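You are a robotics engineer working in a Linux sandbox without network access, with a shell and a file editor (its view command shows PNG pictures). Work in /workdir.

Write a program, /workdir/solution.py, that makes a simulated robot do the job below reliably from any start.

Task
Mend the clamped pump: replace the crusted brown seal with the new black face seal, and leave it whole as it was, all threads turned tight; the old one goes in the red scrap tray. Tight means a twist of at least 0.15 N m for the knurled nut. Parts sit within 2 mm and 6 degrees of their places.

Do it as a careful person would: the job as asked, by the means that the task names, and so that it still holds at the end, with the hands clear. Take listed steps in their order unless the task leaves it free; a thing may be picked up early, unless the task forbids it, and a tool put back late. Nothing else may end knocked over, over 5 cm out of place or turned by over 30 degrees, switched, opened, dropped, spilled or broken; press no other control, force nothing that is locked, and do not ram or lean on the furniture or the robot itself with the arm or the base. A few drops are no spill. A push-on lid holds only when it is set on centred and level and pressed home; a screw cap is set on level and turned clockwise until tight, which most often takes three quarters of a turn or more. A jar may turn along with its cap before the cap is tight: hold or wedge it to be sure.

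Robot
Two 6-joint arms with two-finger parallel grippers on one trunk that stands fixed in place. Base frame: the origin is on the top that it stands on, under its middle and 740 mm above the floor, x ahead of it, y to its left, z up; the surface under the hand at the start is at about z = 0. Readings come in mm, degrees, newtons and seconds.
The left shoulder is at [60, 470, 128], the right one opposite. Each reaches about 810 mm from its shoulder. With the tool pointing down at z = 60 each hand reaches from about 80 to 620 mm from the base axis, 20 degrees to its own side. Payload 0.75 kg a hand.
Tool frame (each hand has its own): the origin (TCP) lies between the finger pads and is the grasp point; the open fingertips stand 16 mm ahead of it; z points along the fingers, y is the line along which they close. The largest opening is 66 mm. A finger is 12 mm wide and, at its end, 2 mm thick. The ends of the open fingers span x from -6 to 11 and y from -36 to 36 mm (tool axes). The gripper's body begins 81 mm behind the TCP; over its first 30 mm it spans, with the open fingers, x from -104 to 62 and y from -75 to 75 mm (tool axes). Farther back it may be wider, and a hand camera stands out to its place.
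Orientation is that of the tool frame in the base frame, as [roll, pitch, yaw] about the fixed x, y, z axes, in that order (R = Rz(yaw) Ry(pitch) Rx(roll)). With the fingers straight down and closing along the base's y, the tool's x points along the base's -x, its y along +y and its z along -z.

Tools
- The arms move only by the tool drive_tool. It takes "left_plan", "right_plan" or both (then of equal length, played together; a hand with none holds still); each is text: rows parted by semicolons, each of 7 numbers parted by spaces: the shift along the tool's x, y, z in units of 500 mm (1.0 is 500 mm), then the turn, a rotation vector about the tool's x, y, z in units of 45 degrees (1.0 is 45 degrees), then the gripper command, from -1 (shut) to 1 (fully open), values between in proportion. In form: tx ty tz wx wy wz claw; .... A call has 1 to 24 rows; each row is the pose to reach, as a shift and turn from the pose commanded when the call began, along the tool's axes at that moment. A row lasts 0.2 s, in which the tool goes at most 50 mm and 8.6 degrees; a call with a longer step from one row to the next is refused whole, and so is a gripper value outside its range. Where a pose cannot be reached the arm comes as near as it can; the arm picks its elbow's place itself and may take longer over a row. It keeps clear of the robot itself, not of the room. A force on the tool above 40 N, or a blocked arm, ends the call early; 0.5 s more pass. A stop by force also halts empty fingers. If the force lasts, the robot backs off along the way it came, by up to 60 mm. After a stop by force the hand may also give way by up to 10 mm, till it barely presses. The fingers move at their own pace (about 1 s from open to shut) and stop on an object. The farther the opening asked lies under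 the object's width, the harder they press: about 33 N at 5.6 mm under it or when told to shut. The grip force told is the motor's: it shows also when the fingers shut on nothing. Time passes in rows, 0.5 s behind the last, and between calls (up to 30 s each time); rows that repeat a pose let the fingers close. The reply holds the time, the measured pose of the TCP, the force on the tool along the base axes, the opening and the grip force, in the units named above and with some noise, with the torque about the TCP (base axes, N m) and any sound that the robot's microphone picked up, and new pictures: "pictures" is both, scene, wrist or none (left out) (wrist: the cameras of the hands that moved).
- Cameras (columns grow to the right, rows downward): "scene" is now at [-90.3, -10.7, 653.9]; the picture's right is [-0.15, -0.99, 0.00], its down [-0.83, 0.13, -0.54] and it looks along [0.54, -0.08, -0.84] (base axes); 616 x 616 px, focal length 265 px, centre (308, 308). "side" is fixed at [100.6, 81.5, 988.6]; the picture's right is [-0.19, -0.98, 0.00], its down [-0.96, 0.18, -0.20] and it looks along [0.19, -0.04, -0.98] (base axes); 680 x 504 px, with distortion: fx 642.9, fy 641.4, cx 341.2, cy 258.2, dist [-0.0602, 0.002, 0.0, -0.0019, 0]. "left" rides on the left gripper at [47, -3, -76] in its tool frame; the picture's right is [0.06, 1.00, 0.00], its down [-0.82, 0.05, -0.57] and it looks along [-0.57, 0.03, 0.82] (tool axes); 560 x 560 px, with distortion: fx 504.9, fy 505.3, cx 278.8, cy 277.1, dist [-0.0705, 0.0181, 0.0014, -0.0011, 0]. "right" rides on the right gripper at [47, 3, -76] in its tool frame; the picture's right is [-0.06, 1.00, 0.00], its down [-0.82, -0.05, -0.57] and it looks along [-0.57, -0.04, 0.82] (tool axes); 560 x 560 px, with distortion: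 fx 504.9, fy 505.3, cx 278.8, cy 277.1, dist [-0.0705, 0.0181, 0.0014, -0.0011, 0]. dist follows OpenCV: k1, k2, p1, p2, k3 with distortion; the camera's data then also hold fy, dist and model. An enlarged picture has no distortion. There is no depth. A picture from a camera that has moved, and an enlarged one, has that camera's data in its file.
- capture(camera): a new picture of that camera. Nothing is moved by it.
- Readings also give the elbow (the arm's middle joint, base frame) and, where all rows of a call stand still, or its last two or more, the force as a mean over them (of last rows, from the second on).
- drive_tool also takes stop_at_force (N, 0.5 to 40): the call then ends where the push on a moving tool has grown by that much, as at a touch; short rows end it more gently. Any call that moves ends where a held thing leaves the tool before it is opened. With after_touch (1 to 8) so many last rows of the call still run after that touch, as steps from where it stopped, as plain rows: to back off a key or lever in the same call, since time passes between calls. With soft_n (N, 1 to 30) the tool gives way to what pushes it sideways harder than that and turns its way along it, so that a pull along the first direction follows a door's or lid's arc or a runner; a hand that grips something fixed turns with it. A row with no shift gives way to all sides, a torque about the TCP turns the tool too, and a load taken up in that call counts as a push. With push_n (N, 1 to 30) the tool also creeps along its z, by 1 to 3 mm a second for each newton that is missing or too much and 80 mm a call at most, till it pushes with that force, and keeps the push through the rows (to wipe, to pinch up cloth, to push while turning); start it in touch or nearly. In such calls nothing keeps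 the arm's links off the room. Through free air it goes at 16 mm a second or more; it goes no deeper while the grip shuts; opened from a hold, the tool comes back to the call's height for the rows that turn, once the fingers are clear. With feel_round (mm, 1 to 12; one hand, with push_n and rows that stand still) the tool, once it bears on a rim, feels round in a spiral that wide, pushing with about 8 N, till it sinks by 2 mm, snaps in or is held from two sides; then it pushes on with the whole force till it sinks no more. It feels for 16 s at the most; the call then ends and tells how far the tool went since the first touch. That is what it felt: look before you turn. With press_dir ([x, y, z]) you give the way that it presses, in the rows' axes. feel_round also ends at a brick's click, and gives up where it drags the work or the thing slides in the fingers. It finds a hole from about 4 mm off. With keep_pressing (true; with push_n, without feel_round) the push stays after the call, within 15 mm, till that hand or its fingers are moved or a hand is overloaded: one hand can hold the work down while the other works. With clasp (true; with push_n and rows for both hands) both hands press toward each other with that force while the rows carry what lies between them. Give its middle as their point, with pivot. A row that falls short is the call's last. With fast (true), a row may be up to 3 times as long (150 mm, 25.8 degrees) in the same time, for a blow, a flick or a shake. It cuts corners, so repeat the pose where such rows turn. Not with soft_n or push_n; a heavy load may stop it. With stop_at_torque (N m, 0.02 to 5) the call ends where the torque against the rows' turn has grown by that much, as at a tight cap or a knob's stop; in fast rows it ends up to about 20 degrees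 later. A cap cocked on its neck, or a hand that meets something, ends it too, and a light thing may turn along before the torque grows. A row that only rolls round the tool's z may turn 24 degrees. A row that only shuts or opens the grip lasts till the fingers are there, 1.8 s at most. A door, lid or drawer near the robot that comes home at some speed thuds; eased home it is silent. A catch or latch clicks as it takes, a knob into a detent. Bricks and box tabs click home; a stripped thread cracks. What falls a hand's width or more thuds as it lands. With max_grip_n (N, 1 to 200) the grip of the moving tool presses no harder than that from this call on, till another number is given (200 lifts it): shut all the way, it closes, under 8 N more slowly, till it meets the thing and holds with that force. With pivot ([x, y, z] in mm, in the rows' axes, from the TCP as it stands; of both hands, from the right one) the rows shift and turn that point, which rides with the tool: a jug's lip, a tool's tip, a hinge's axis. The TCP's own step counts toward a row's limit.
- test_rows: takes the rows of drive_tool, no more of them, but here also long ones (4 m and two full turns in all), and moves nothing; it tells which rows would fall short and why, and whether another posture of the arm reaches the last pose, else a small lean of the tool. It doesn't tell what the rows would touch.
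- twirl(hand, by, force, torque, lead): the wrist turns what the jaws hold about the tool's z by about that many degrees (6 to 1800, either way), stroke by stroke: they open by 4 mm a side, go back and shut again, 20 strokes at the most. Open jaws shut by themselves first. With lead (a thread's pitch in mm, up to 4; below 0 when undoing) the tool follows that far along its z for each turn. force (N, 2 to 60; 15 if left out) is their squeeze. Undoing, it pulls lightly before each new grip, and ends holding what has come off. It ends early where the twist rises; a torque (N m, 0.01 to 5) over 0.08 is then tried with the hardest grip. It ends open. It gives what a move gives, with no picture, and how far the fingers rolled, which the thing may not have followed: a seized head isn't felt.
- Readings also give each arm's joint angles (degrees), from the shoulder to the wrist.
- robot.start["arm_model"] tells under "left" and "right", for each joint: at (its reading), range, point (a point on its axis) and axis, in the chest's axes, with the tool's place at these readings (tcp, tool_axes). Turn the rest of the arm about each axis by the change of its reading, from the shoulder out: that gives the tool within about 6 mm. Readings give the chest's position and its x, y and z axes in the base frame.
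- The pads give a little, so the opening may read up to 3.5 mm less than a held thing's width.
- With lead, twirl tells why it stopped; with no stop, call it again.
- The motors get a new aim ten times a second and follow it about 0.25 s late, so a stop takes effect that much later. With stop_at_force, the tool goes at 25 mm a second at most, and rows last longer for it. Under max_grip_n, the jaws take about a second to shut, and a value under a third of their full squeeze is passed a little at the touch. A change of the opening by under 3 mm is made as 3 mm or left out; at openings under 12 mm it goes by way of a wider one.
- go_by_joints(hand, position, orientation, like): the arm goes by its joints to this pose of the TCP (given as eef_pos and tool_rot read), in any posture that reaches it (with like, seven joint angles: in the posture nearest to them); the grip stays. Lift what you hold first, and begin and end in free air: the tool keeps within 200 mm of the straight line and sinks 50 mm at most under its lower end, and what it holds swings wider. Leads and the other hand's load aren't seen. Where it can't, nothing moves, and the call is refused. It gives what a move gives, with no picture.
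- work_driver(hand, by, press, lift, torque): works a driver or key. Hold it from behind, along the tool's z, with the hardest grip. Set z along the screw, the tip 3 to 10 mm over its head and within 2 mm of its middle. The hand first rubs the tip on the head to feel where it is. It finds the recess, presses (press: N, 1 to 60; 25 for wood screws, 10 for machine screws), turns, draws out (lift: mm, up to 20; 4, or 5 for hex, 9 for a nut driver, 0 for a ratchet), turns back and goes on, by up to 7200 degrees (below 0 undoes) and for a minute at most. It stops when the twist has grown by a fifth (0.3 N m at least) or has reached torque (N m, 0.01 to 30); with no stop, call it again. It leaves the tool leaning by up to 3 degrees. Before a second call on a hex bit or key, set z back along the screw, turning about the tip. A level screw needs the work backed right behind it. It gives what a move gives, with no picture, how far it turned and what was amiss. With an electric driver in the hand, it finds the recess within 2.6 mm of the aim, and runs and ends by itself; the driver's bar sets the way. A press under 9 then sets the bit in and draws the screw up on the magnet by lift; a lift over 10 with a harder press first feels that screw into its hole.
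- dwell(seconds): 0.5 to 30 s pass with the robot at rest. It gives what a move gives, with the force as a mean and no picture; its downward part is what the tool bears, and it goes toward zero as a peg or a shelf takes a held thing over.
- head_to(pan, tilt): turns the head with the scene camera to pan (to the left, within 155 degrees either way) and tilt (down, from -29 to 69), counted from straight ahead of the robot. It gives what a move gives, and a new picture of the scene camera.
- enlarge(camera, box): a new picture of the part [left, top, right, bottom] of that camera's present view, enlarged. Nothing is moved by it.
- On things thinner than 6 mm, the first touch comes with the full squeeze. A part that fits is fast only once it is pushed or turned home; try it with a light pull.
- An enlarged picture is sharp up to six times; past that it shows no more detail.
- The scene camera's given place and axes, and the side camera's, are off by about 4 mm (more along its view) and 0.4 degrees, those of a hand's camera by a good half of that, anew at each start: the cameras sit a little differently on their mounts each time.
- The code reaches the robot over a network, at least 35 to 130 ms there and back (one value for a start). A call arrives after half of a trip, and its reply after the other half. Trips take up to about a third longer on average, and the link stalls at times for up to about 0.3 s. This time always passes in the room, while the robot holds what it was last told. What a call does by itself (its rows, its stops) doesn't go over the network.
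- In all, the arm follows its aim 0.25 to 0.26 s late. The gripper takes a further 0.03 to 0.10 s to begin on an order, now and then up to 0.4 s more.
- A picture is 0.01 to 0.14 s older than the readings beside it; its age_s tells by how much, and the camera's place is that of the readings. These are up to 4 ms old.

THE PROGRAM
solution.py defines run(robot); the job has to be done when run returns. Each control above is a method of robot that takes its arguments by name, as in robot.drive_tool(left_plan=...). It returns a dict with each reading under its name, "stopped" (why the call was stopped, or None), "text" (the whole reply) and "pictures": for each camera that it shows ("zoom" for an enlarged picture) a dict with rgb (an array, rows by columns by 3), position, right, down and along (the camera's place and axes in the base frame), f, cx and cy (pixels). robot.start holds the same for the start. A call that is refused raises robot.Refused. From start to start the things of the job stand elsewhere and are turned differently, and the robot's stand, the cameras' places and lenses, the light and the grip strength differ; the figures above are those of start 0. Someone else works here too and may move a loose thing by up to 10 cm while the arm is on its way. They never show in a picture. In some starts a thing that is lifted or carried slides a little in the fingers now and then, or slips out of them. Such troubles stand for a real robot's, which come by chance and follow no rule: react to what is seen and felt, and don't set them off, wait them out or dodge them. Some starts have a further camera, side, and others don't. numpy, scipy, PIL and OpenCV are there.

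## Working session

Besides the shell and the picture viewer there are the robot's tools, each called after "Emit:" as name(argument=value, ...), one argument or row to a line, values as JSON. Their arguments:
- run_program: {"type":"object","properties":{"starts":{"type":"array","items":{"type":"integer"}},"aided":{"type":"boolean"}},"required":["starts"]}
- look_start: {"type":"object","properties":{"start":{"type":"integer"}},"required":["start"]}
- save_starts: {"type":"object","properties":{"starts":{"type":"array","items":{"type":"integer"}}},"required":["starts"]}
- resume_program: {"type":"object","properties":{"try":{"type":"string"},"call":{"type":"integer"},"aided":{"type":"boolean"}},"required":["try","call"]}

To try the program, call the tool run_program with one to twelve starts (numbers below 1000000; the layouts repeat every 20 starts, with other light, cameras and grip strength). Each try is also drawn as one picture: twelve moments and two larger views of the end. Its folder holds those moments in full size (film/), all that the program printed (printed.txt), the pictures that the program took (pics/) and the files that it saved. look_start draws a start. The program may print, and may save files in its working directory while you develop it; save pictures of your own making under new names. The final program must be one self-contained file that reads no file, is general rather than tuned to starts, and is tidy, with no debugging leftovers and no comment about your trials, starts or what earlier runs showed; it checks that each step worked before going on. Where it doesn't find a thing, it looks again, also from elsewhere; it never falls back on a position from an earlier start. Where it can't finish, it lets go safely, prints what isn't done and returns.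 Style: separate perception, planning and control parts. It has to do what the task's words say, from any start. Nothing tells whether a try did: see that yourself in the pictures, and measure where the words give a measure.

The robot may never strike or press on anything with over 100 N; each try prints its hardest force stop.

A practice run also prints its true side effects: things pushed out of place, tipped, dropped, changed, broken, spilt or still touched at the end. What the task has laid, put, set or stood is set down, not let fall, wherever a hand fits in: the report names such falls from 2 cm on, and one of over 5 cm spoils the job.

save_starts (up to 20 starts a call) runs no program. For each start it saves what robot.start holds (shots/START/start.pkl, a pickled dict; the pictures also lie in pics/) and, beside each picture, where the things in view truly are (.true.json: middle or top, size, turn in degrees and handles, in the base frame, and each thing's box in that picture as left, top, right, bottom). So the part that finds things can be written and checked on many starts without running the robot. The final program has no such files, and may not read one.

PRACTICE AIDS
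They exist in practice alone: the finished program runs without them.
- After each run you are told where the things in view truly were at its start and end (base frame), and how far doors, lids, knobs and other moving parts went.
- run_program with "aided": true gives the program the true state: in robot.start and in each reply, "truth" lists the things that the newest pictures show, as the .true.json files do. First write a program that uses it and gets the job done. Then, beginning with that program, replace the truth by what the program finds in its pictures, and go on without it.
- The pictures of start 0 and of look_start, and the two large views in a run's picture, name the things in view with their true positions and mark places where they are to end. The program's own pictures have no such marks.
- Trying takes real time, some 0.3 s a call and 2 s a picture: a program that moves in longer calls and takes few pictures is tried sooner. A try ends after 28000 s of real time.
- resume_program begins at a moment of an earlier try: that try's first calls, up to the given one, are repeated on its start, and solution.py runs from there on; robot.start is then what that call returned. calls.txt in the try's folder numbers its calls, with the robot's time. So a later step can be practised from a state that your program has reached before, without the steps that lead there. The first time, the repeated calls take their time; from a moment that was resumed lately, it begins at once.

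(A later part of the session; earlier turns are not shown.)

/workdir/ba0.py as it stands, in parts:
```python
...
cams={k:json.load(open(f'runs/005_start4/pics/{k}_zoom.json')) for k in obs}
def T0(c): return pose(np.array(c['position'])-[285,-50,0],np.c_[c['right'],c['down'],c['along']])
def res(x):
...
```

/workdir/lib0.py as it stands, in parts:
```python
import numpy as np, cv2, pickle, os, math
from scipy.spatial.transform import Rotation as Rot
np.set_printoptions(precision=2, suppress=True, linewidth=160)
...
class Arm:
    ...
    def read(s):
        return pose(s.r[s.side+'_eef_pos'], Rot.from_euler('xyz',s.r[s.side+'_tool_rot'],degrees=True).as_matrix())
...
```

View /workdir/v/m.jpg

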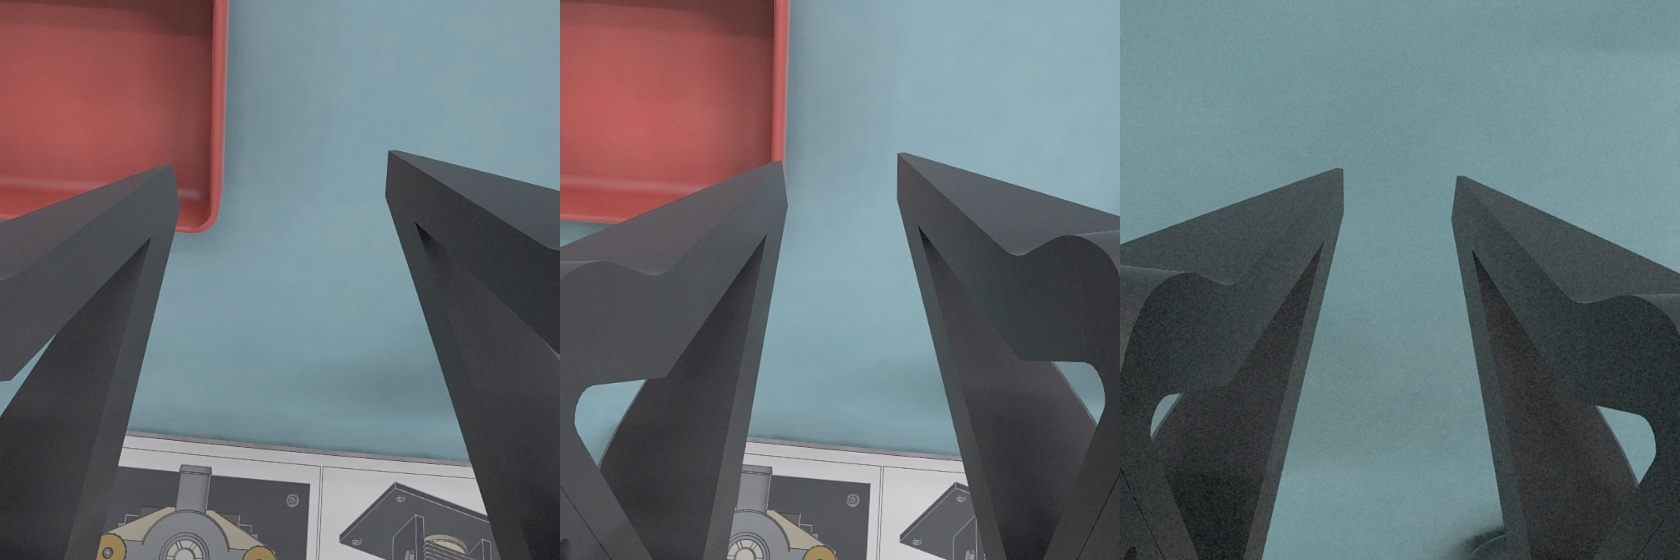

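```bash
mkdir -p /workdir/src; cd /workdir/src; cat > a_geometry.py <<'EOF'
import math
from dataclasses import dataclass, field

import cv2
import numpy as np
from scipy.spatial.transform import Rotation

# ======================================================================
# Geometry (millimetres and degrees; a pose is a 4 x 4 matrix)
# ======================================================================

X, Y, Z = np.eye(3)
DOWN = np.diag([-1.0, 1.0, -1.0])  # tool axes with the fingers straight down


def unit(v):
    v = np.asarray(v, float)
    return v / np.maximum(np.linalg.norm(v, axis=-1, keepdims=True), 1e-12)


def turn(vector):
    """Rotation matrix of a rotation vector."""
    return Rotation.from_rotvec(np.radians(vector)).as_matrix()


def turn_vector(matrix):
    return np.degrees(Rotation.from_matrix(matrix[:3, :3]).as_rotvec())


def pose(position=(0, 0, 0), axes=np.eye(3)):
    out = np.eye(4)
    out[:3, :3], out[:3, 3] = axes, position
    return out


def upright(x, y, z=0.0, yaw=0.0):
    return pose((x, y, z), turn(yaw * Z))


def inverse(frame):
    return pose(-frame[:3, :3].T @ frame[:3, 3], frame[:3, :3].T)


def apply(frame, points):
    return np.asarray(points, float) @ frame[:3, :3].T + frame[:3, 3]


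def shifted(frame, shift):
    return pose(frame[:3, 3] + shift, frame[:3, :3])


def difference(goal, frame):
    """Shift and turn, along the outer axes, that take frame to goal."""
    return np.r_[goal[:3, 3] - frame[:3, 3], turn_vector(goal[:3, :3] @ frame[:3, :3].T)]


def nudged(frame, step):
    """The frame after a shift and a turn about its origin, both along the outer axes."""
    return pose(frame[:3, 3] + step[:3], turn(step[3:]) @ frame[:3, :3])


def yaw_of(frame):
    return math.degrees(math.atan2(frame[1, 0], frame[0, 0]))


def tilt_of(frame):
    return math.degrees(math.acos(np.clip(frame[2, 2], -1, 1)))


def wrap(angle, period=360.0):
    return (angle + period / 2) % period - period / 2


def across(axis):
    """Two unit vectors square to the axis and to each other."""
    first = unit(np.cross(axis, X if abs(axis[0]) < 0.9 else Y))
    return first, np.cross(axis, first)


EOF
cat > b_shapes.py <<'EOF'
from a_geometry import *
# ======================================================================
# Perception: shapes
# ======================================================================

class Shape:
    """A rigid thing: the edges that show in a picture, and convex solids that hide edges."""

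    def __init__(self, spacing=1.5):
        self.spacing = spacing
        self.points, self.tangents = np.zeros((0, 3)), np.zeros((0, 3))
        self.cones, self.cylinders, self.hulls = [], [], []

    def _add(self, points, tangents):
        self.points = np.vstack([self.points, points])
        self.tangents = np.vstack([self.tangents, np.broadcast_to(tangents, points.shape)])

    def _stations(self, length):
        count = max(2, round(length / self.spacing))
        return (np.arange(count)[:, None] + 0.5) / count

    def line(self, *corners):
        for a, b in zip(corners, corners[1:]):
            a, b = np.array(a, float), np.array(b, float)
            self._add(a + self._stations(np.linalg.norm(b - a)) * (b - a), unit(b - a))

    def circle(self, centre, radius, axis=Z):
        u, v = across(axis)
        angle = 2 * np.pi * self._stations(max(2 * np.pi * radius, 12 * self.spacing))
        self._add(centre + radius * (np.cos(angle) * u + np.sin(angle) * v), np.cos(angle) * v - np.sin(angle) * u)

    def cylinder(self, foot, radius, span, axis=Z, rims=(True, True), outline=True):
        foot = np.array(foot, float) + span[0] * axis
        length = span[1] - span[0]
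        self.cylinders.append((foot, axis, radius, length))
        if outline:
            self.cones.append((foot, axis, radius, length))
        for shown, height in zip(rims, (0, length)):
            if shown:
                self.circle(foot + height * axis, radius, axis)

    def hull(self, corners):
        self.hulls.append(np.unique(ConvexHull(corners).equations.round(6), axis=0))

    def prism(self, outline, span, rims=(True, True), inset=0.0):
        """An upright prism on a convex outline."""
        levels = [[(x, y, z) for x, y in outline] for z in span]
        self.hull(levels[0] + levels[1])
        for shown, level in zip(rims, levels):
            if shown:
                self.line(*level, level[0])

    def box(self, xs, ys, zs, rims=(False, False)):
        self.prism([(xs[0], ys[0]), (xs[1], ys[0]), (xs[1], ys[1]), (xs[0], ys[1])], zs, rims)

    def edges(self, eye):
        """Points and tangents of all edges, outlines of round parts as seen from the eye."""
        points, tangents = [self.points], [self.tangents]
        for foot, axis, radius, length in self.cones:
            away = eye - foot - ((eye - foot) @ axis) * axis
            share = radius / max(np.linalg.norm(away), 1e-6)
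            if share < 0.9:
                near, beside = unit(away), np.cross(axis, unit(away))
                for sign in (1, -1):
                    rim = foot + radius * (share * near + sign * math.sqrt(1 - share ** 2) * beside)
                    points.append(rim + self._stations(length) * length * axis)
                    tangents.append(np.broadcast_to(axis, points[-1].shape))
        return np.vstack(points), np.vstack(tangents)

    def hides(self, eye, points, grow=-0.15):
        """Which of the points lie behind a solid, itself grown by a margin, as seen from the eye."""
        rays = points - eye
        hidden = np.zeros(len(points), bool)

        def slab(room, closing):
            closing = np.where(abs(closing) < 1e-9, 1e-9, closing)
            meet = room / closing
            return np.where(closing < 0, meet, 0).max(1), np.where(closing > 0, meet, 1).min(1)

        for planes in self.hulls:
            enter, leave = slab(grow - planes[:, :3] @ eye - planes[:, 3], rays @ planes[:, :3].T)
            hidden |= np.maximum(enter, 0) < np.minimum(leave, 1)
        for foot, axis, radius, length in self.cylinders:
            height, climb = (eye - foot) @ axis, rays @ axis
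            enter, leave = slab(np.array([length + grow - height, height + grow]), np.c_[climb, -climb])
            start, flat = eye - foot - height * axis, rays - climb[:, None] * axis
            a, b = np.maximum((flat ** 2).sum(1), 1e-9), flat @ start
            square = b * b - a * (start @ start - (radius + grow) ** 2)
            root = np.sqrt(np.maximum(square, 0))
            enter, leave = np.maximum(enter, (-b - root) / a), np.minimum(leave, (-b + root) / a)
            hidden |= (square > 0) & (np.maximum(enter, 0) < np.minimum(leave, 1))
        return hidden

    def joined(self, other, frame=np.eye(4)):
        """This shape with another one fixed to it."""
        out, axes = Shape(self.spacing), frame[:3, :3]
        out._add(self.points, self.tangents)
        out._add(apply(frame, other.points), other.tangents @ axes.T)
        out.cones = self.cones + [(apply(frame, f), axes @ a, r, h) for f, a, r, h in other.cones]
        out.cylinders = self.cylinders + [(apply(frame, f), axes @ a, r, h) for f, a, r, h in other.cylinders]
        out.hulls = self.hulls + [planes @ inverse(frame) for planes in other.hulls]
        return out


EOF
sed -i 's/^from scipy.spatial.transform import Rotation/from scipy.spatial import ConvexHull\nfrom scipy.spatial.transform import Rotation/' a_geometry.py
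cat > d_fitting.py <<'EOF'
from b_shapes import *
# ======================================================================
# Perception: pictures, and fitting shapes to their edges
# ======================================================================

class View:
    """A picture with its lens, and the pose that is reported for its camera."""

    def __init__(self, picture):
        self.rgb = np.asarray(picture["rgb"])
        axes = np.column_stack([picture["right"], picture["down"], picture["along"]])
        self.reported = pose(picture["position"], Rotation.from_matrix(axes).as_matrix())
        self.focal = np.array([picture["f"], picture.get("fy", picture["f"])], float)
        self.centre = np.array([picture["cx"], picture["cy"]], float) - 0.5
        self.distortion = np.array(picture.get("dist", np.zeros(5)), float)
        self.size = np.array(self.rgb.shape[1::-1])
        self.tone = cv2.GaussianBlur(np.sqrt(self.rgb.astype(np.float32) * 255), (0, 0), 0.8)
        self._ridges = {}

    def project(self, points):
        """Pixels of points given in the camera's frame."""
        x, y = np.clip(points[..., :2] / np.maximum(points[..., 2:], 1e-3), -2, 2).T
        k1, k2, p1, p2, k3 = self.distortion
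        r2 = x * x + y * y
        radial = 1 + r2 * (k1 + r2 * (k2 + r2 * k3))
        bent = [x * radial + 2 * p1 * x * y + p2 * (r2 + 2 * x * x),
                y * radial + p1 * (r2 + 2 * y * y) + 2 * p2 * x * y]
        return np.array(bent).T * self.focal + self.centre

    def rays(self, pixels):
        """Directions, in the camera's frame, in which pixels look."""
        lens = np.array([[self.focal[0], 0, self.centre[0]], [0, self.focal[1], self.centre[1]], [0, 0, 1]])
        flat = cv2.undistortPoints(np.asarray(pixels, float).reshape(-1, 1, 2), lens, self.distortion)[:, 0]
        return unit(np.c_[flat, np.ones(len(flat))])

    def shows(self, pixels, border=3):
        return ((pixels > border) & (pixels < self.size - 1 - border)).all(-1)

    def sample(self, image, pixels):
        pixels = pixels.astype(np.float32)
        return cv2.remap(image, pixels[..., 0], pixels[..., 1], cv2.INTER_LINEAR, borderMode=cv2.BORDER_REPLICATE)

    def crossings(self, pixels, normals, reach):
        """Colour edges on short lines across the expected ones: their offsets and strengths (0 to 1)."""
        steps = np.arange(-reach - 2, reach + 3.0)
        lines = pixels[:, None] + steps[:, None] * normals[:, None]
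        along = normals[:, None, ::-1] * (1, -1)
        profile = sum(self.sample(self.tone, lines + k * along) for k in (-2, -1, 0, 1, 2)) / 5
        slope = np.linalg.norm(profile[:, 2:] - profile[:, :-2], axis=2) / 2
        before, here, after = slope[:, :-2], slope[:, 1:-1], slope[:, 2:]
        floor = 1.0 + np.percentile(slope, 30)
        strength = np.where((here > before) & (here >= after), np.clip(here / floor - 1, 0, None), 0)
        offset = steps[2:-2] + np.clip(0.5 * (before - after) / np.minimum(before - 2 * here + after, -1e-6), -0.5, 0.5)
        best = np.argsort(-strength, axis=1)[:, :5]
        strength = np.take_along_axis(strength, best, 1)
        return np.take_along_axis(offset, best, 1), strength / (strength + 1.5)

    def ridges(self, shrink):
        """Edge strength in eight directions, on a shrunk picture."""
        if shrink not in self._ridges:
            small = cv2.resize(self.tone, None, fx=1 / shrink, fy=1 / shrink, interpolation=cv2.INTER_AREA)
            gx, gy = (cv2.Sobel(small, cv2.CV_32F, dx, 1 - dx) / 8 for dx in (1, 0))
            whole = np.sqrt((gx ** 2 + gy ** 2).sum(2)) + 1e-6
            maps = []
            for angle in np.arange(8) * np.pi / 8:
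                part = np.linalg.norm(gx * math.cos(angle) + gy * math.sin(angle), axis=2)
                ridge = cv2.GaussianBlur((part / whole) ** 6 * whole ** 2 / (whole ** 2 + 25), (0, 0), 0.8)
                maps.append(ridge - 0.7 * cv2.GaussianBlur(ridge, (0, 0), 5))
            self._ridges[shrink] = np.array(maps)
        return self._ridges[shrink]


@dataclass
class Fit:
    frame: np.ndarray      # the shape's pose in the camera's frame
    share: float = 0.0     # the share of its visible edge points that lie on an edge of the picture
    count: int = 0         # how many do
    spread: np.ndarray = field(default_factory=lambda: np.full(6, np.inf))  # along the shape's axes


def visible_edges(view, shape, frame, screens):
    """The shape's edge points in view: in its own frame, as pixels, and their normals in the picture."""
    eye = inverse(frame)[:3, 3]
    points, tangents = shape.edges(eye)
    seen = apply(frame, points)
    pixels = view.project(seen)
    run = view.project(seen + 0.1 * tangents @ frame[:3, :3].T) - pixels
    keep = view.shows(pixels) & (seen[:, 2] > 10)
    keep &= np.linalg.norm(run, axis=1) > 0.025 * view.focal[0] / np.maximum(seen[:, 2], 10)
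    keep[keep] = ~shape.hides(eye, points[keep])
    for screen, place, margin in screens:
        back = inverse(place)
        keep[keep] = ~screen.hides(back[:3, 3], apply(back, seen[keep]), margin)
    return points[keep], pixels[keep], unit(run[keep])[:, ::-1] * (1, -1)


def edge_jacobian(view, frame, points, normals):
    """How each edge point moves across its edge with a shift and turn along the shape's own axes."""
    seen = apply(frame, points)
    gain = normals * view.focal / seen[:, 2:]
    pull = np.c_[gain, -(gain * seen[:, :2]).sum(1) / seen[:, 2]] @ frame[:3, :3]
    return np.c_[pull, np.radians(np.cross(points, pull))]


def refine(view, shape, frame, slack, screens=(), reaches=(8, 4, 3), prior=None):
    """Pull a shape onto the nearby edges. slack: how far off the prior may be, along its six axes."""
    prior = frame if prior is None else prior
    stiffness = np.diag(1 / np.asarray(slack, float) ** 2)
    fit = Fit(frame)
    for reach in reaches:
        points, pixels, normals = visible_edges(view, shape, frame, screens)
        if len(points) < 8:
            return Fit(frame)
        offsets, strengths = view.crossings(pixels, normals, reach)
        for width in np.geomspace(reach * 0.6, max(reach * 0.25, 0.7), 5):
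            moved = ((view.project(apply(frame, points)) - pixels) * normals).sum(1)
            gaps = offsets - moved[:, None]
            votes = strengths * np.exp(-0.5 * (gaps / width) ** 2)
            votes /= votes.sum(1, keepdims=True) + 0.25
            weight = 0.25 / width ** 2
            jacobian = edge_jacobian(view, frame, points, normals)
            information = weight * jacobian.T @ (votes.sum(1)[:, None] * jacobian) + stiffness
            drift = difference(inverse(frame) @ prior, np.eye(4))
            step = np.linalg.solve(information, weight * jacobian.T @ (votes * gaps).sum(1) + stiffness @ drift)
            frame = frame @ nudged(np.eye(4), step)
        hits = ((abs(gaps) < 1.3) & (strengths > 0.2)).any(1)
        fit = Fit(frame, hits.mean(), int(hits.sum()), np.sqrt(np.diag(np.linalg.inv(information))))
    return fit


def search(view, shape, guesses, radius, screens=(), shrink=3, keep=3):
    """Slide each guess over the picture by up to radius pixels; the poses that match best."""
    span = math.ceil(radius / shrink)
    maps = np.pad(view.ridges(shrink), ((0, 0), (span, span + 1), (span, span + 1)))
    found = []
    for guess in guesses:
        points, pixels, normals = visible_edges(view, shape, guess, screens)
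        if len(points) < 8:
            continue
        pick = slice(None, None, math.ceil(len(points) / 400))
        cells = np.rint((pixels[pick] + 0.5) / shrink - 0.5).astype(int)
        ways = np.rint(np.arctan2(normals[pick, 1], normals[pick, 0]) / (np.pi / 8)).astype(int) % 8
        score = sum(maps[w, v:v + 2 * span + 1, u:u + 2 * span + 1] for w, (u, v) in zip(ways, cells)) / len(cells)
        middle = pixels.mean(0)
        for _ in range(2):
            row, column = np.unravel_index(score.argmax(), score.shape)
            old, new = view.rays([middle, middle + shrink * (np.array([column, row]) - span)])
            swing = pose(axes=turn(np.degrees(np.cross(old, new))))
            found.append((score[row, column], guess, swing @ guess, apply(guess, points).mean(0), swing))
            score[max(row - 2, 0):row + 3, max(column - 2, 0):column + 3] = -1
    found.sort(key=lambda entry: -entry[0])
    return [shifted(guess, apply(swing, centre) - centre) for _, guess, _, centre, swing in found[:keep]]


EOF
cd ..; cat > dev.py <<'EOF'
import sys,json,pickle,glob,os,time
sys.path.insert(0,'/workdir/src')
from d_fitting import *
np.set_printoptions(precision=2, suppress=True, linewidth=170)
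def load(stem):
    stem=stem.removesuffix('.png')
    d=json.load(open(stem+'.json')); d['rgb']=cv2.imread(stem+'.png')[:,:,::-1].copy(); return View(d)
def overlay(view, items, scale=2, screens=(), crop=None, gamma=0.7):
    im=(255*(view.rgb[:,:,::-1]/255.)**gamma).astype(np.uint8)
    im=cv2.resize(im,None,fx=scale,fy=scale,interpolation=cv2.INTER_CUBIC)
    for shape,frame in items:
        pts,px,n=visible_edges(view,shape,frame,screens)
        if len(px)==0: continue
        off,st=view.crossings(px,n,3); hit=((abs(off)<1.3)&(st>0.2)).any(1)
        for p,h in zip(px,hit):
            q=((p+0.5)*scale-0.5)*16
            cv2.circle(im,(int(q[0]),int(q[1])),14,(0,255,0) if h else (0,0,255),-1,cv2.LINE_AA,4)
    if crop is not None: im=im[crop[1]*scale:crop[3]*scale,crop[0]*scale:crop[2]*scale]
    return im
def tile(ims,cols,out='/workdir/v/m.jpg'):
    h=max(i.shape[0] for i in ims); w=max(i.shape[1] for i in ims)
    ims=[np.pad(i,((0,h-i.shape[0]),(0,w-i.shape[1]),(0,0))) for i in ims]
    while len(ims)%cols: ims.append(np.zeros_like(ims[0]))
    cv2.imwrite(out,np.vstack([np.hstack(ims[k:k+cols]) for k in range(0,len(ims),cols)]),[cv2.IMWRITE_JPEG_QUALITY,90])
def bundle(build, params, views, frames, free, reaches=(6,4,3,3), slack=[30]*3+[10]*3, screens=None, psig=3.0):
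    """refine shape parameters + poses. build(params)->Shape or list per view"""
    params=dict(params); p0=dict(params); frames=list(frames)
    for reach in reaches:
        shape=build(params)
        H=np.eye(len(free))/psig**2; g=np.array([p0[k]-params[k] for k in free])/psig**2
        alts=[]
        for k in free:
            alts.append(build({**params,k:params[k]+1e-3}))
        shares=[]
        for i,v in enumerate(views):
            sc=screens[i] if screens else ()
            sh=shape[i] if isinstance(shape,list) else shape
            sl=slack[i] if isinstance(slack[0],(list,np.ndarray)) else slack
            f=refine(v,sh,frames[i],sl,sc,reaches=(reach,reach)); frames[i]=f.frame; shares.append(f.share)
            eye=inverse(frames[i])[:3,3]; allp,_=sh.edges(eye)
            pts,px,n=visible_edges(v,sh,frames[i],sc)
            if len(pts)<8: continue
            idx=np.array([np.argmin(((allp-p)**2).sum(1)) for p in pts])
            off,st=v.crossings(px,n,reach); w=st*np.exp(-0.5*(off/(reach*0.4))**2); w/=w.sum(1,keepdims=True)+0.25
            W=w.sum(1); r=(w*off).sum(1)/np.maximum(W,1e-9)
            Jp=edge_jacobian(v,frames[i],pts,n); Jq=np.zeros((len(pts),len(free)))
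            for j,a in enumerate(alts):
                ap,_=(a[i] if isinstance(a,list) else a).edges(eye)
                if len(ap)!=len(allp): continue
                Jq[:,j]=((v.project(apply(frames[i],ap[idx]))-px)*n).sum(1)/1e-3
            A=Jp.T@(W[:,None]*Jp)+np.diag(1/np.array(sl,float)**2); B=Jp.T@(W[:,None]*Jq); Ai=np.linalg.inv(A)
            H+=Jq.T@(W[:,None]*Jq)-B.T@Ai@B; g+=Jq.T@(W*r)-B.T@Ai@(Jp.T@(W*r))
        d=np.linalg.solve(H,g)
        for k,x in zip(free,d): params[k]+=x
    sd=np.sqrt(np.diag(np.linalg.inv(H)))
    print('shares',np.array(shares)); print(' '.join(f'{k}={params[k]:.2f}({s:.2f})' for k,s in zip(free,sd)))
    return params,frames
EOF
cat > ba1.py <<'EOF'
from dev import *
P=dict(px0=-50,px1=55,py=75,pz=5,sx0=-39.5,sx1=44.5,sy=64.5,sz=6,sr=4,fex=8,fey=55,fcx=29,fcy=14,fz0=68,spz=94,spr=9.5,spb=10.5,spl=50,bx=56,by0=20,by1=22,bz=63,
 lidr=28,lidz=112,lidz0=109,lidt=27,bodyr=27,inr=12.7,barb=13.7,barbz=132,intop=12.5,inin=10,earw=8,earz=112,earz0=106,nutr=10.8,nuth=3,nutz=124,studr=2.5,cx1=51,cz=58)
def build(d):
    s=Shape(2.0)
    s.box((d['px0'],d['px1']),(-d['py'],d['py']),(0,d['pz']),rims=(True,False))
    s.line(*[(x,y,d['pz']) for x,y in [(d['px0'],-d['py']),(d['px1'],-d['py']),(d['px1'],d['py']),(d['px0'],d['py']),(d['px0'],-d['py'])]])
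    for x in (d['sx0'],d['sx1']):
        for y in (-1,1): s.circle((x,y*d['sy'],d['sz']),d['sr'])
    o=[(d['fcx'],d['fcy']),(d['fex'],d['fey'])]; o=o+[(-x,y) for x,y in o[::-1]]; o=o+[(x,-y) for x,y in o[::-1]]
    s.prism(o,(d['fz0'],74))
    s.box((-27,30),(-33,33),(20,52)); s.box((-15,15),(-42,42),(5,55))
    s.box((28,d['cx1']),(-20,20),(20,d['cz']))
    for y in (-1,1):
        s.box((28,d['bx']),sorted((y*d['by0'],y*d['by1'])),(18,d['bz']),rims=(False,True))
        s.cylinder((0,46*y,0),d['studr'],(74,120),rims=(False,False))
        s.cylinder((0,46*y,0),d['nutr'],(112,d['nutz']))
        s.circle((0,46*y,d['nutz']),d['nuth'])
        s.box((-d['earw'],d['earw']),sorted((y*27,y*46)),(d['earz0'],d['earz']),rims=(False,False))
        for x in (-1,1):
            for z in ('earz0','earz'): s.line((x*d['earw'],y*28,d[z]),(x*d['earw'],y*42,d[z]))
        s.cylinder((0,46*y,0),9,(106,112),rims=(False,False),outline=False)
    s.cylinder((0,0,0),d['bodyr'],(74,109),rims=(True,False))
    s.cylinder((0,0,0),d['lidr'],(d['lidz0'],d['lidz']),rims=(False,True))
    s.cylinder((0,0,0),d['inr'],(112,136),rims=(False,False))
    s.cylinder((0,0,0),d['barb'],(d['barbz']-1,d['barbz']),rims=(False,True),outline=False)
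    s.circle((0,0,136),d['intop']); s.circle((0,0,136),d['inin'])
    s.cylinder((0,0,d['spz']),d['spr'],(27,50),axis=-X,rims=(False,False))
    s.cylinder((0,0,d['spz']),d['spb'],(d['spl'],54),axis=-X,rims=(True,False),outline=False)
    return s
if __name__=='__main__':
    po=pickle.load(open('poses0.pkl','rb'))
    views=[load(k) for k in po]; frames=[inverse(T) for T in po.values()]
    t=time.time()
    P,frames=bundle(build,P,views,frames,[k for k in P if k not in('nutz',)],reaches=(10,8,6,5,4,3,3))
    print(time.time()-t)
    pickle.dump((P,frames),open('ba1.pkl','wb'))
    s=build(P); tile([overlay(views[i],[(s,frames[i])],1.6) for i in (1,4)],2)
EOF
python3 ba1.py
```

```text
shares [0.81 0.82 0.88 0.87 0.85 0.92 0.79 0.82 0.85]
px0=-49.91(0.05) px1=54.50(0.08) py=74.85(0.08) pz=5.15(0.25) sx0=-38.96(0.07) sx1=44.03(0.10) sy=63.99(0.11) sz=7.15(0.33) sr=3.91(0.03) fex=7.95(0.04) fey=54.82(0.04) fcx=28.92(0.03) fcy=14.01(0.08) fz0=66.08(0.09) spz=92.84(0.07) spr=9.50(0.02) spb=10.23(0.04) spl=50.52(0.03) bx=55.70(0.07) by0=20.00(0.03) by1=21.92(0.03) bz=62.21(0.13) lidr=27.95(0.01) lidz=111.36(0.04) lidz0=109.00(3.00) lidt=27.00(3.00) bodyr=27.95(0.02) inr=13.11(0.03) barb=13.32(0.02) barbz=133.03(0.08) intop=13.19(0.01) inin=10.93(0.01) earw=7.76(0.02) earz=112.40(0.06) earz0=104.40(0.09) nutr=10.76(0.01) nuth=2.83(0.02) studr=2.39(0.03) cx1=51.00(3.00) cz=58.00(3.00)
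4.099443674087524
```

View /workdir/v/m.jpg

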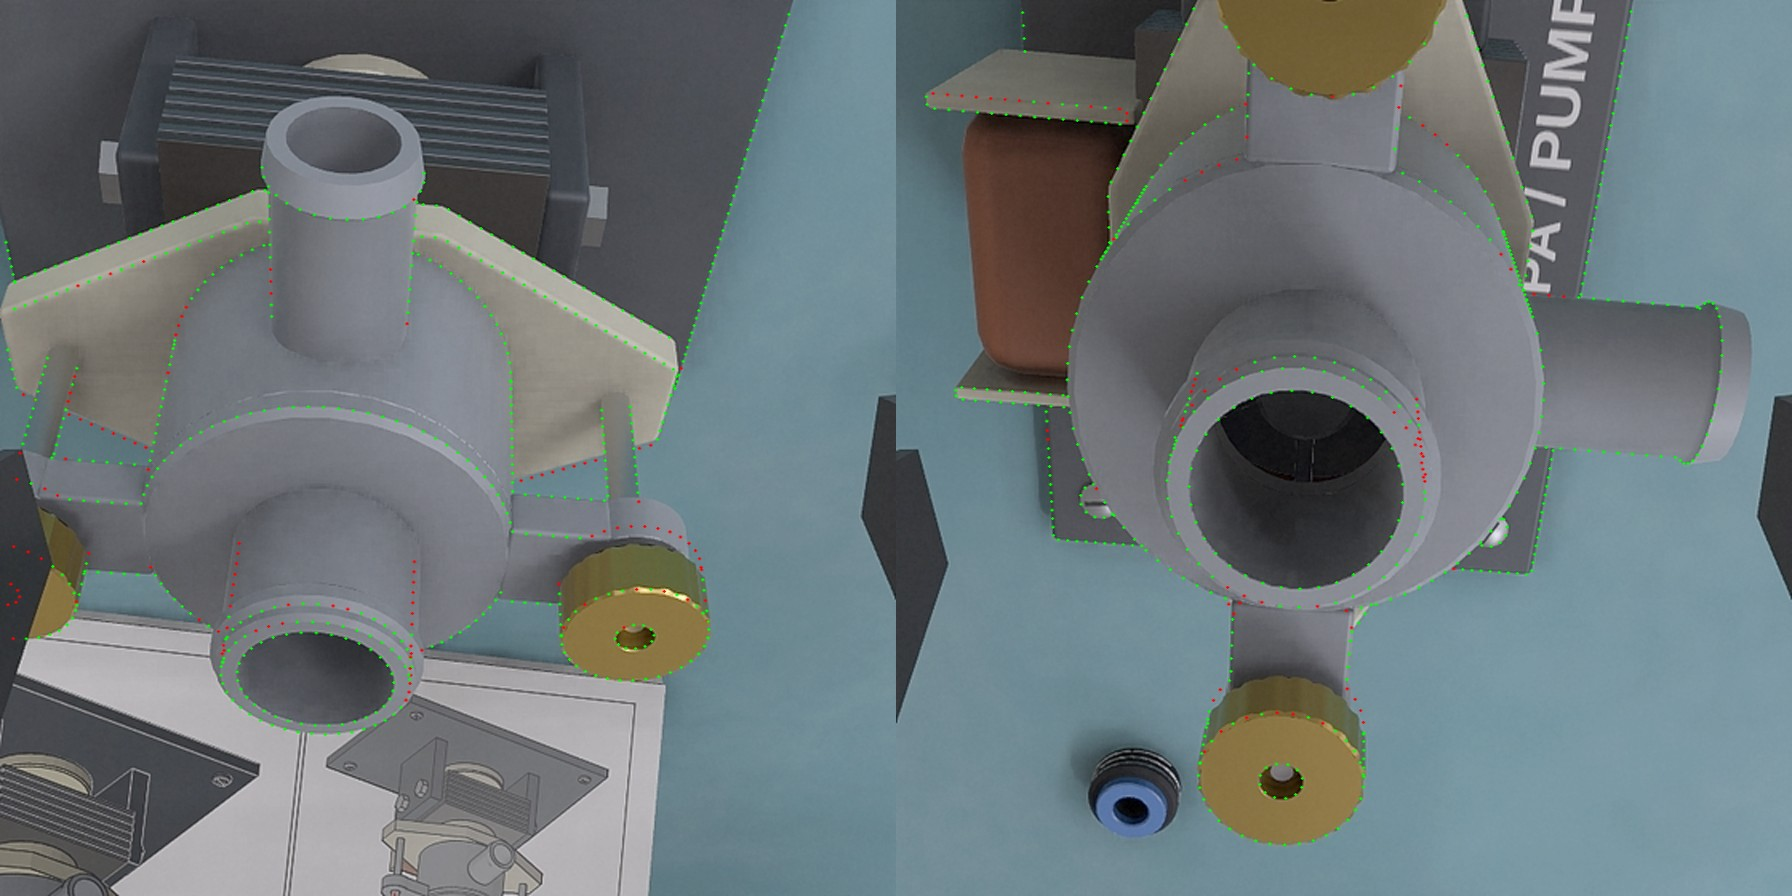

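```bash
cd /workdir; cat > ba2.py <<'EOF'
from dev import *
from scipy.optimize import least_squares
def readT(r,side): return pose(r[side+'_eef_pos'], Rotation.from_euler('xyz',r[side+'_tool_rot'],degrees=True).as_matrix())
groups=[]
for run in ('006_start4','006_start1','006_start11'):
    s,l=pickle.load(open(f'runs/{run}/log.pkl','rb'))
    for side in ('left','right'):
        rs=[r for n,k,r in l if k.get('pictures') and side+'_plan' in k][:3]
        fs=sorted(glob.glob(f'runs/{run}/pics/*_{side}.png'))[1:4]
        groups.append([(load(f),r[side+'_gripper_width'],inverse(load(f).reported)@readT(r,side),side) for f,r in zip(fs,rs)])
for g in groups: print(g[0][3],inverse(g[0][2])[:3,3],turn_vector(inverse(g[0][2])), g[0][0].focal,g[0][0].centre)
def lines(d,w):
    out=[]
    for s in (-1,1):
        B=np.array([d[0],s*(w/2+d[1]),d[2]]); C=np.array([d[3],s*(w/2+d[4]),d[5]])
        A0=np.array([d[6],s*(w/2+d[7]),d[2]]); A=np.array([d[8],s*(w/2+d[9]),-25]); D=np.array([d[10],s*(w/2+d[11]),-40])
        out+=[(B,C),(A0,A),(C,D)]
    return out
d=np.array([6,0,16,-6,0,16,6,2,20,20,-6,0.])
man={0:{0:[(116,168),(126,211)],3:[(447,148),(440,193)],1:[(108,168),(0,213)],4:[(455,147),(560,170)],2:[(126,211),(60,428)],5:[(440,193),(545,445)]},
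1:{0:[(171,165),(179,210)],3:[(389,151),(385,197)],1:[(163,165),(0,237)],4:[(397,150),(560,190)],2:[(179,210),(100,540)],5:[(385,197),(487,510)]},
2:{0:[(221,161),(227,206)],3:[(338,153),(337,199)],1:[(213,161),(0,260)],4:[(346,152),(560,215)],2:[(227,206),(166,540)],5:[(337,199),(410,510)]}}
def dist(v,T,a,b,rays):
    n=unit(np.cross(apply(T,a),apply(T,b))); return rays@n*v.focal[0]
def r0(d):
    r=[]
    for i,(v,w,T,_) in enumerate(groups[1]):
        L=lines(d,w)
        for k,p in man[i].items(): r+=list(dist(v,T,*L[k],v.rays(p)))
        for k in (0,3): r+=list((v.project(apply(T,np.array(L[k])))-man[i][k]).ravel())
    return np.r_[r,(d-d0)*0.02]
d0=d.copy(); S=least_squares(r0,d); d=S.x; print(d,abs(S.fun).max())
def shape(d,w):
    s=Shape(1.0)
    for a,b in lines(d,w): s.line(a,b)
    return s
E=np.zeros((len(groups),6)); SL=np.array([2,2,2,.25,.25,.25])
for gi,g in enumerate(groups):
    v,w,T,_=g[0]; c=search(v,shape(d,w),[T],40,shrink=2,keep=1)[0]
    f=refine(v,shape(d,w),c,SL,prior=T); E[gi]=difference(inverse(T)@f.frame,np.eye(4)); print(E[gi],f.share)
for reach in (8,4,3):
    M=[]
    for gi,g in enumerate(groups):
        for v,w,T,_ in g:
            for k,(a,b) in enumerate(lines(d,w)):
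                s=Shape(1.0); s.line(a+(b-a)*0.06,b-(b-a)*0.06); pts,px,n=visible_edges(v,s,T@nudged(np.eye(4),E[gi]),())
                off,st=v.crossings(px,n,reach); ok=st[:,0]>0.5
                if ok.any(): M.append((gi,v,w,T,k,v.rays((px+off[:,:1]*n)[ok])))
    def res(x):
        dd=x[:12]; EE=x[12:].reshape(-1,6); N=[nudged(np.eye(4),e) for e in EE]
        return np.concatenate([dist(v,T@N[gi],*lines(dd,w)[k],rays) for gi,v,w,T,k,rays in M]+[(EE/SL).ravel()*0.5,[(dd[2]-dd[5])*1]])
    S=least_squares(res,np.r_[d,E.ravel()],loss='soft_l1',f_scale=0.5,max_nfev=15); d=S.x[:12]; E=S.x[12:].reshape(-1,6)
    print(d,np.median(abs(S.fun)))
print(E)
EOF
python3 ba2.py
```

```text
left [ 47.09  -2.78 -75.1 ] [-28.03 -26.33  83.61] [504.9 505.3] [278.3 276.6]
right [ 46.98   3.1  -75.54] [-26.81 -28.48  90.17] [504.9 505.3] [278.3 276.6]
left [ 47.15  -2.63 -75.2 ] [-28.04 -26.37  83.59] [504.9 505.3] [278.3 276.6]
right [ 47.29   3.02 -75.53] [-26.87 -28.5   90.21] [504.9 505.3] [278.3 276.6]
left [ 46.98  -2.57 -75.12] [-28.09 -26.46  83.62] [504.9 505.3] [278.3 276.6]
right [ 47.33   3.01 -75.93] [-26.88 -28.59  90.13] [504.9 505.3] [278.3 276.6]
[  8.18   1.    23.17  -1.98   0.81  22.81   3.48  17.15  -2.14  77.45 -24.91   7.12] 8.844420013251272
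[-2.67  0.15 -0.11 -0.03  0.27 -0.06] 0.9640718562874252
[ 0.7   1.01  1.83  0.07  0.04 -0.04] 0.8192771084337349
[ 1.31 -1.43 -0.54  0.12 -0.07 -0.04] 0.7151898734177216
[ 1.66 -1.71 -1.21  0.03 -0.21  0.01] 0.7228915662650602
[-2.51 -0.63 -3.75  0.03  0.07  0.02] 0.9935483870967742
[-2.14  4.14 -3.77  0.05  0.02  0.03] 0.9536423841059603Traceback (most recent call last):
  File "/workdir/ba2.py", line 47, in <module>
    off,st=v.crossings(px,n,reach); ok=st[:,0]>0.5
           ~~~~~~~~~~~^^^^^^^^^^^^
  File "/workdir/src/d_fitting.py", line 48, in crossings
    profile = sum(self.sample(self.tone, lines + k * along) for k in (-2, -1, 0, 1, 2)) / 5
              ~~~^^^^^^^^^^^^^^^^^^^^^^^^^^^^^^^^^^^^^^^^^^^^^^^^^^^^^^^^^^^^^^^^^^^^^^
  File "/workdir/src/d_fitting.py", line 48, in <genexpr>
    profile = sum(self.sample(self.tone, lines + k * along) for k in (-2, -1, 0, 1, 2)) / 5
                  ~~~~~~~~~~~^^^^^^^^^^^^^^^^^^^^^^^^^^^^^^
  File "/workdir/src/d_fitting.py", line 41, in sample
    return cv2.remap(image, pixels[..., 0], pixels[..., 1], cv2.INTER_LINEAR, borderMode=cv2.BORDER_REPLICATE)
           ~~~~~~~~~^^^^^^^^^^^^^^^^^^^^^^^^^^^^^^^^^^^^^^^^^^^^^^^^^^^^^^^^^^^^^^^^^^^^^^^^^^^^^^^^^^^^^^^^^^
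cv2.error: OpenCV(4.12.0) /io/opencv/modules/imgproc/src/imgwarp.cpp:1703: error: (-215:Assertion failed) !_map1.empty() in function 'remap'
```

```bash
cd /workdir; python3 - <<'EOF'
import re
s=open('ba2.py').read()
s=s.replace("A0=np.array([d[6],s*(w/2+d[7]),d[2]]); A=np.array([d[8],s*(w/2+d[9]),-25]); D=np.array([d[10],s*(w/2+d[11]),-40])",
"A0=np.array([d[6],s*(w/2+d[7]),d[2]]); A=np.array([d[8],s*(w/2+d[9]),-20]); D=np.array([d[10],s*(w/2+d[11]),-40])")
s=s.replace("return np.r_[r,(d-d0)*0.02]","return np.r_[r,(d-d0)*0.02,(d[6]-d[0])*3]")
s=s.replace("print(d,abs(S.fun).max())","print(d,S.fun)")
s=s.replace("                off,st=v.crossings(px,n,reach)","                if len(px)==0: continue\n                off,st=v.crossings(px,n,reach)")
s=s.replace("[(dd[2]-dd[5])*1]","[(dd[2]-dd[5])*1,dd[6]-dd[0]]")
s+='''
ims=[overlay(v,[(shape(d,w),T@nudged(np.eye(4),E[1]))],1) for v,w,T,_ in groups[1]]
tile(ims,3)
'''
open('ba2.py','w').write(s)
EOF
python3 ba2.py | tail -22
```

```text
left [ 47.15  -2.63 -75.2 ] [-28.04 -26.37  83.59] [504.9 505.3] [278.3 276.6]
right [ 47.29   3.02 -75.53] [-26.87 -28.5   90.21] [504.9 505.3] [278.3 276.6]
left [ 46.98  -2.57 -75.12] [-28.09 -26.46  83.62] [504.9 505.3] [278.3 276.6]
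right [ 47.33   3.01 -75.93] [-26.88 -28.59  90.13] [504.9 505.3] [278.3 276.6]
[  7.98   1.12  23.67  -1.98   0.81  22.81   7.82   4.02  -8.34  90.69 -24.91   7.12] [-2.72 -1.98 -6.31 -5.12 -3.6  -3.61 -0.8  -6.82 -2.58 -6.32 -4.84 -8.48 -3.63 -2.3  -2.52 -1.3  -6.94 -0.51 -5.62  0.29 -3.35 -2.45 -3.77 -3.2  -2.07 -4.52 -2.01 -9.08
 -2.81 -4.46 -3.47 -6.69 -3.63 -0.21 -2.79 -0.96 -4.12  1.73 -3.43  1.22 -6.19 -5.39 -1.59 -1.81 -2.32 -8.47 -1.61 -3.59 -5.19 -4.43 -2.13  0.16 -6.33  0.83 -5.47  0.46
 -1.7   2.05 -1.89  1.44  0.04  0.02  0.15  0.08  0.02  0.14  0.04  0.04 -0.57  1.41 -0.38  0.14 -0.48]
[-2.79  0.2  -0.5   0.01  0.13  0.06] 0.8941798941798942
[ 0.28  0.96 -0.82  0.06  0.13 -0.15] 0.8440860215053764
[ 1.32 -1.43 -0.47  0.12 -0.07 -0.04] 0.6243093922651933
[ 1.66 -1.71 -1.21  0.03 -0.21  0.01] 0.6382978723404256
[-2.6  -0.6  -4.02  0.05 -0.04  0.08] 0.9147727272727273
[-2.2   4.1  -3.97  0.01 -0.06 -0.07] 0.8953488372093024
[ 17.76   0.01  25.28  -3.54  -0.11  24.84  17.62 -30.4   -0.88  67.41 -27.61   6.65] 0.2306688739793792
[  9.1   -0.01  16.31  -1.66  -0.12  16.06   9.11  -1.22  14.71  19.53 -22.51   5.74] 0.24156736492817854
[  8.2   -0.03  16.26  -1.68  -0.11  16.1    8.2    1.47  15.33  17.83 -22.49   5.73] 0.20668943334663045
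[[-1.61  0.57  3.21  0.39  0.19  0.48]
 [ 1.63  0.84  3.66 -0.11  0.17 -0.38]
 [ 1.24 -1.16 -2.54  0.45 -0.03  0.52]
 [ 1.6  -1.67 -2.99 -0.14 -0.36 -0.25]
 [-1.52 -0.6  -0.09  0.23 -0.09  0.36]
 [-1.27  4.08 -0.13 -0.07  0.02 -0.17]]
```

View /workdir/v/m.jpg

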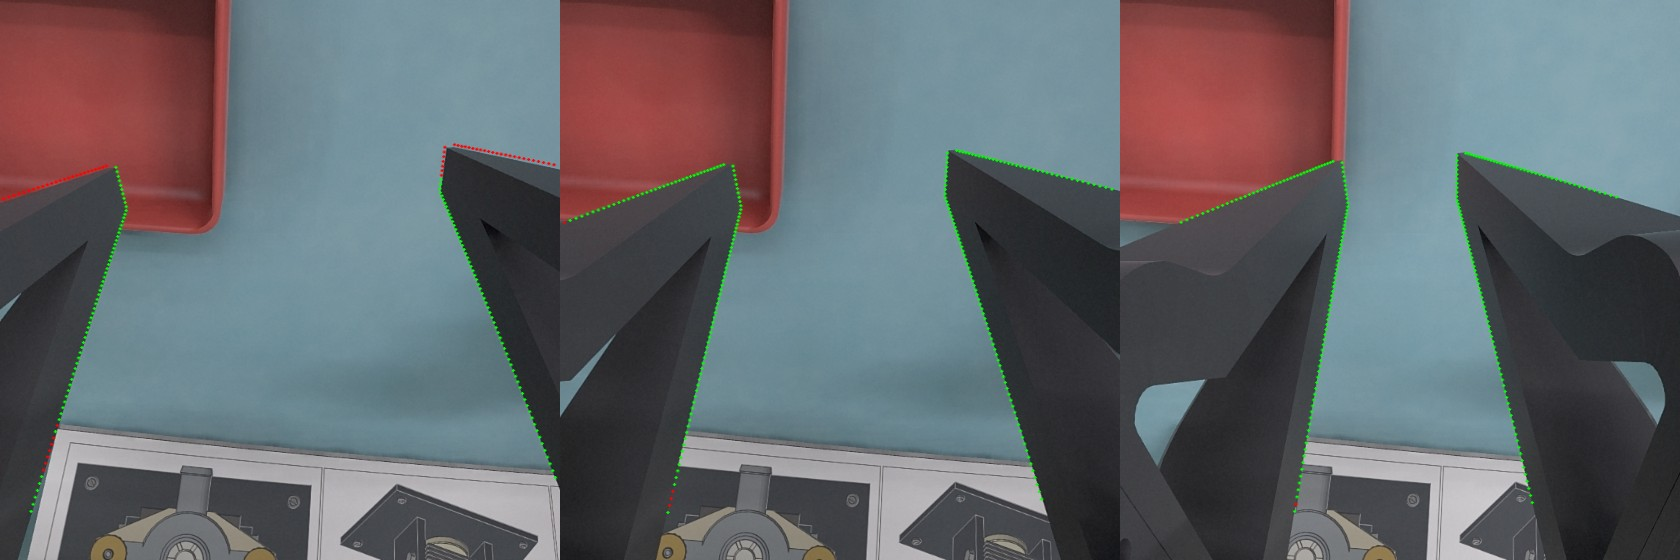

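```bash
cd /workdir; sed -i 's/for reach in (8,4,3):/for reach in (8,8,8,8,6,4,3):/' ba2.py; cat >> ba2.py <<'EOF'
for gi,g in enumerate(groups):
    for v,w,T,_ in g:
        T1=T@nudged(np.eye(4),E[gi]); f=refine(v,shape(d,w),T1,[2,2,2,.01,.01,.01]); print(gi,w,difference(inverse(T1)@f.frame,np.eye(4))[:3],round(f.share,2))
pickle.dump((d,[g[0][2]@nudged(np.eye(4),e) for g,e in zip(groups,E)]),open('ba2.pkl','wb'))
EOF
python3 ba2.py | tail -31
```

```text
[ 17.76   0.01  25.28  -3.54  -0.11  24.84  17.62 -30.4   -0.88  67.41 -27.61   6.65] 0.2306688739793792
[  6.7   -0.01  30.83  -2.3   -0.12  30.54   7.94   0.28  17.02  25.73 -28.58   7.25] 0.24552378956929571
[  8.08  -0.02  16.25  -1.68  -0.11  16.07   8.08   1.81  15.41  17.57 -22.48   5.72] 0.2070247909653349
[  8.07  -0.03  16.25  -1.69  -0.11  16.11   8.08   1.87  15.4   17.62 -22.48   5.73] 0.20764093471792155
[  8.07  -0.03  16.26  -1.68  -0.11  16.11   8.08   1.87  15.4   17.62 -22.48   5.73] 0.20634141104156445
[  8.07  -0.03  16.26  -1.69  -0.11  16.11   8.08   1.87  15.4   17.61 -22.48   5.73] 0.2061731277600511
[  8.07  -0.03  16.26  -1.69  -0.11  16.11   8.08   1.87  15.4   17.61 -22.48   5.73] 0.2045187141924294
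[[-1.61  0.58  3.21  0.39  0.2   0.48]
 [ 1.61  0.83  3.66 -0.12  0.12 -0.41]
 [ 1.25 -1.16 -2.54  0.45 -0.02  0.53]
 [ 1.6  -1.66 -3.   -0.13 -0.32 -0.25]
 [-1.52 -0.6  -0.09  0.22 -0.08  0.36]
 [-1.27  4.08 -0.13 -0.06  0.02 -0.16]]
0 66.0 [-0.1  -0.28  0.21] 1.0
0 43.0 [ 0.02  0.06 -0.08] 1.0
0 23.0 [-0.01  0.03  0.07] 1.0
1 66.0 [-0.35  0.07 -0.48] 0.99
1 43.0 [ 0.21 -0.02 -0.44] 0.99
1 23.0 [ 0.05  0.01 -0.1 ] 1.0
2 65.9 [ 0.04 -0.06  0.1 ] 1.0
2 42.9 [ 0.03 -0.   -0.06] 1.0
2 23.0 [-0.13  0.04  0.28] 1.0
3 65.9 [0.01 0.02 0.08] 1.0
3 42.9 [-0.02 -0.02 -0.13] 1.0
3 23.0 [ 0.07  0.01 -0.08] 1.0
4 66.0 [-0.06  0.05  0.09] 1.0
4 42.9 [ 0.13 -0.03 -0.33] 1.0
4 23.1 [-0.12 -0.01  0.33] 1.0
5 66.0 [ 0.09 -0.03  0.12] 1.0
5 42.9 [-0.01 -0.03  0.02] 1.0
5 23.1 [-0.38  0.09  0.9 ] 0.98
```

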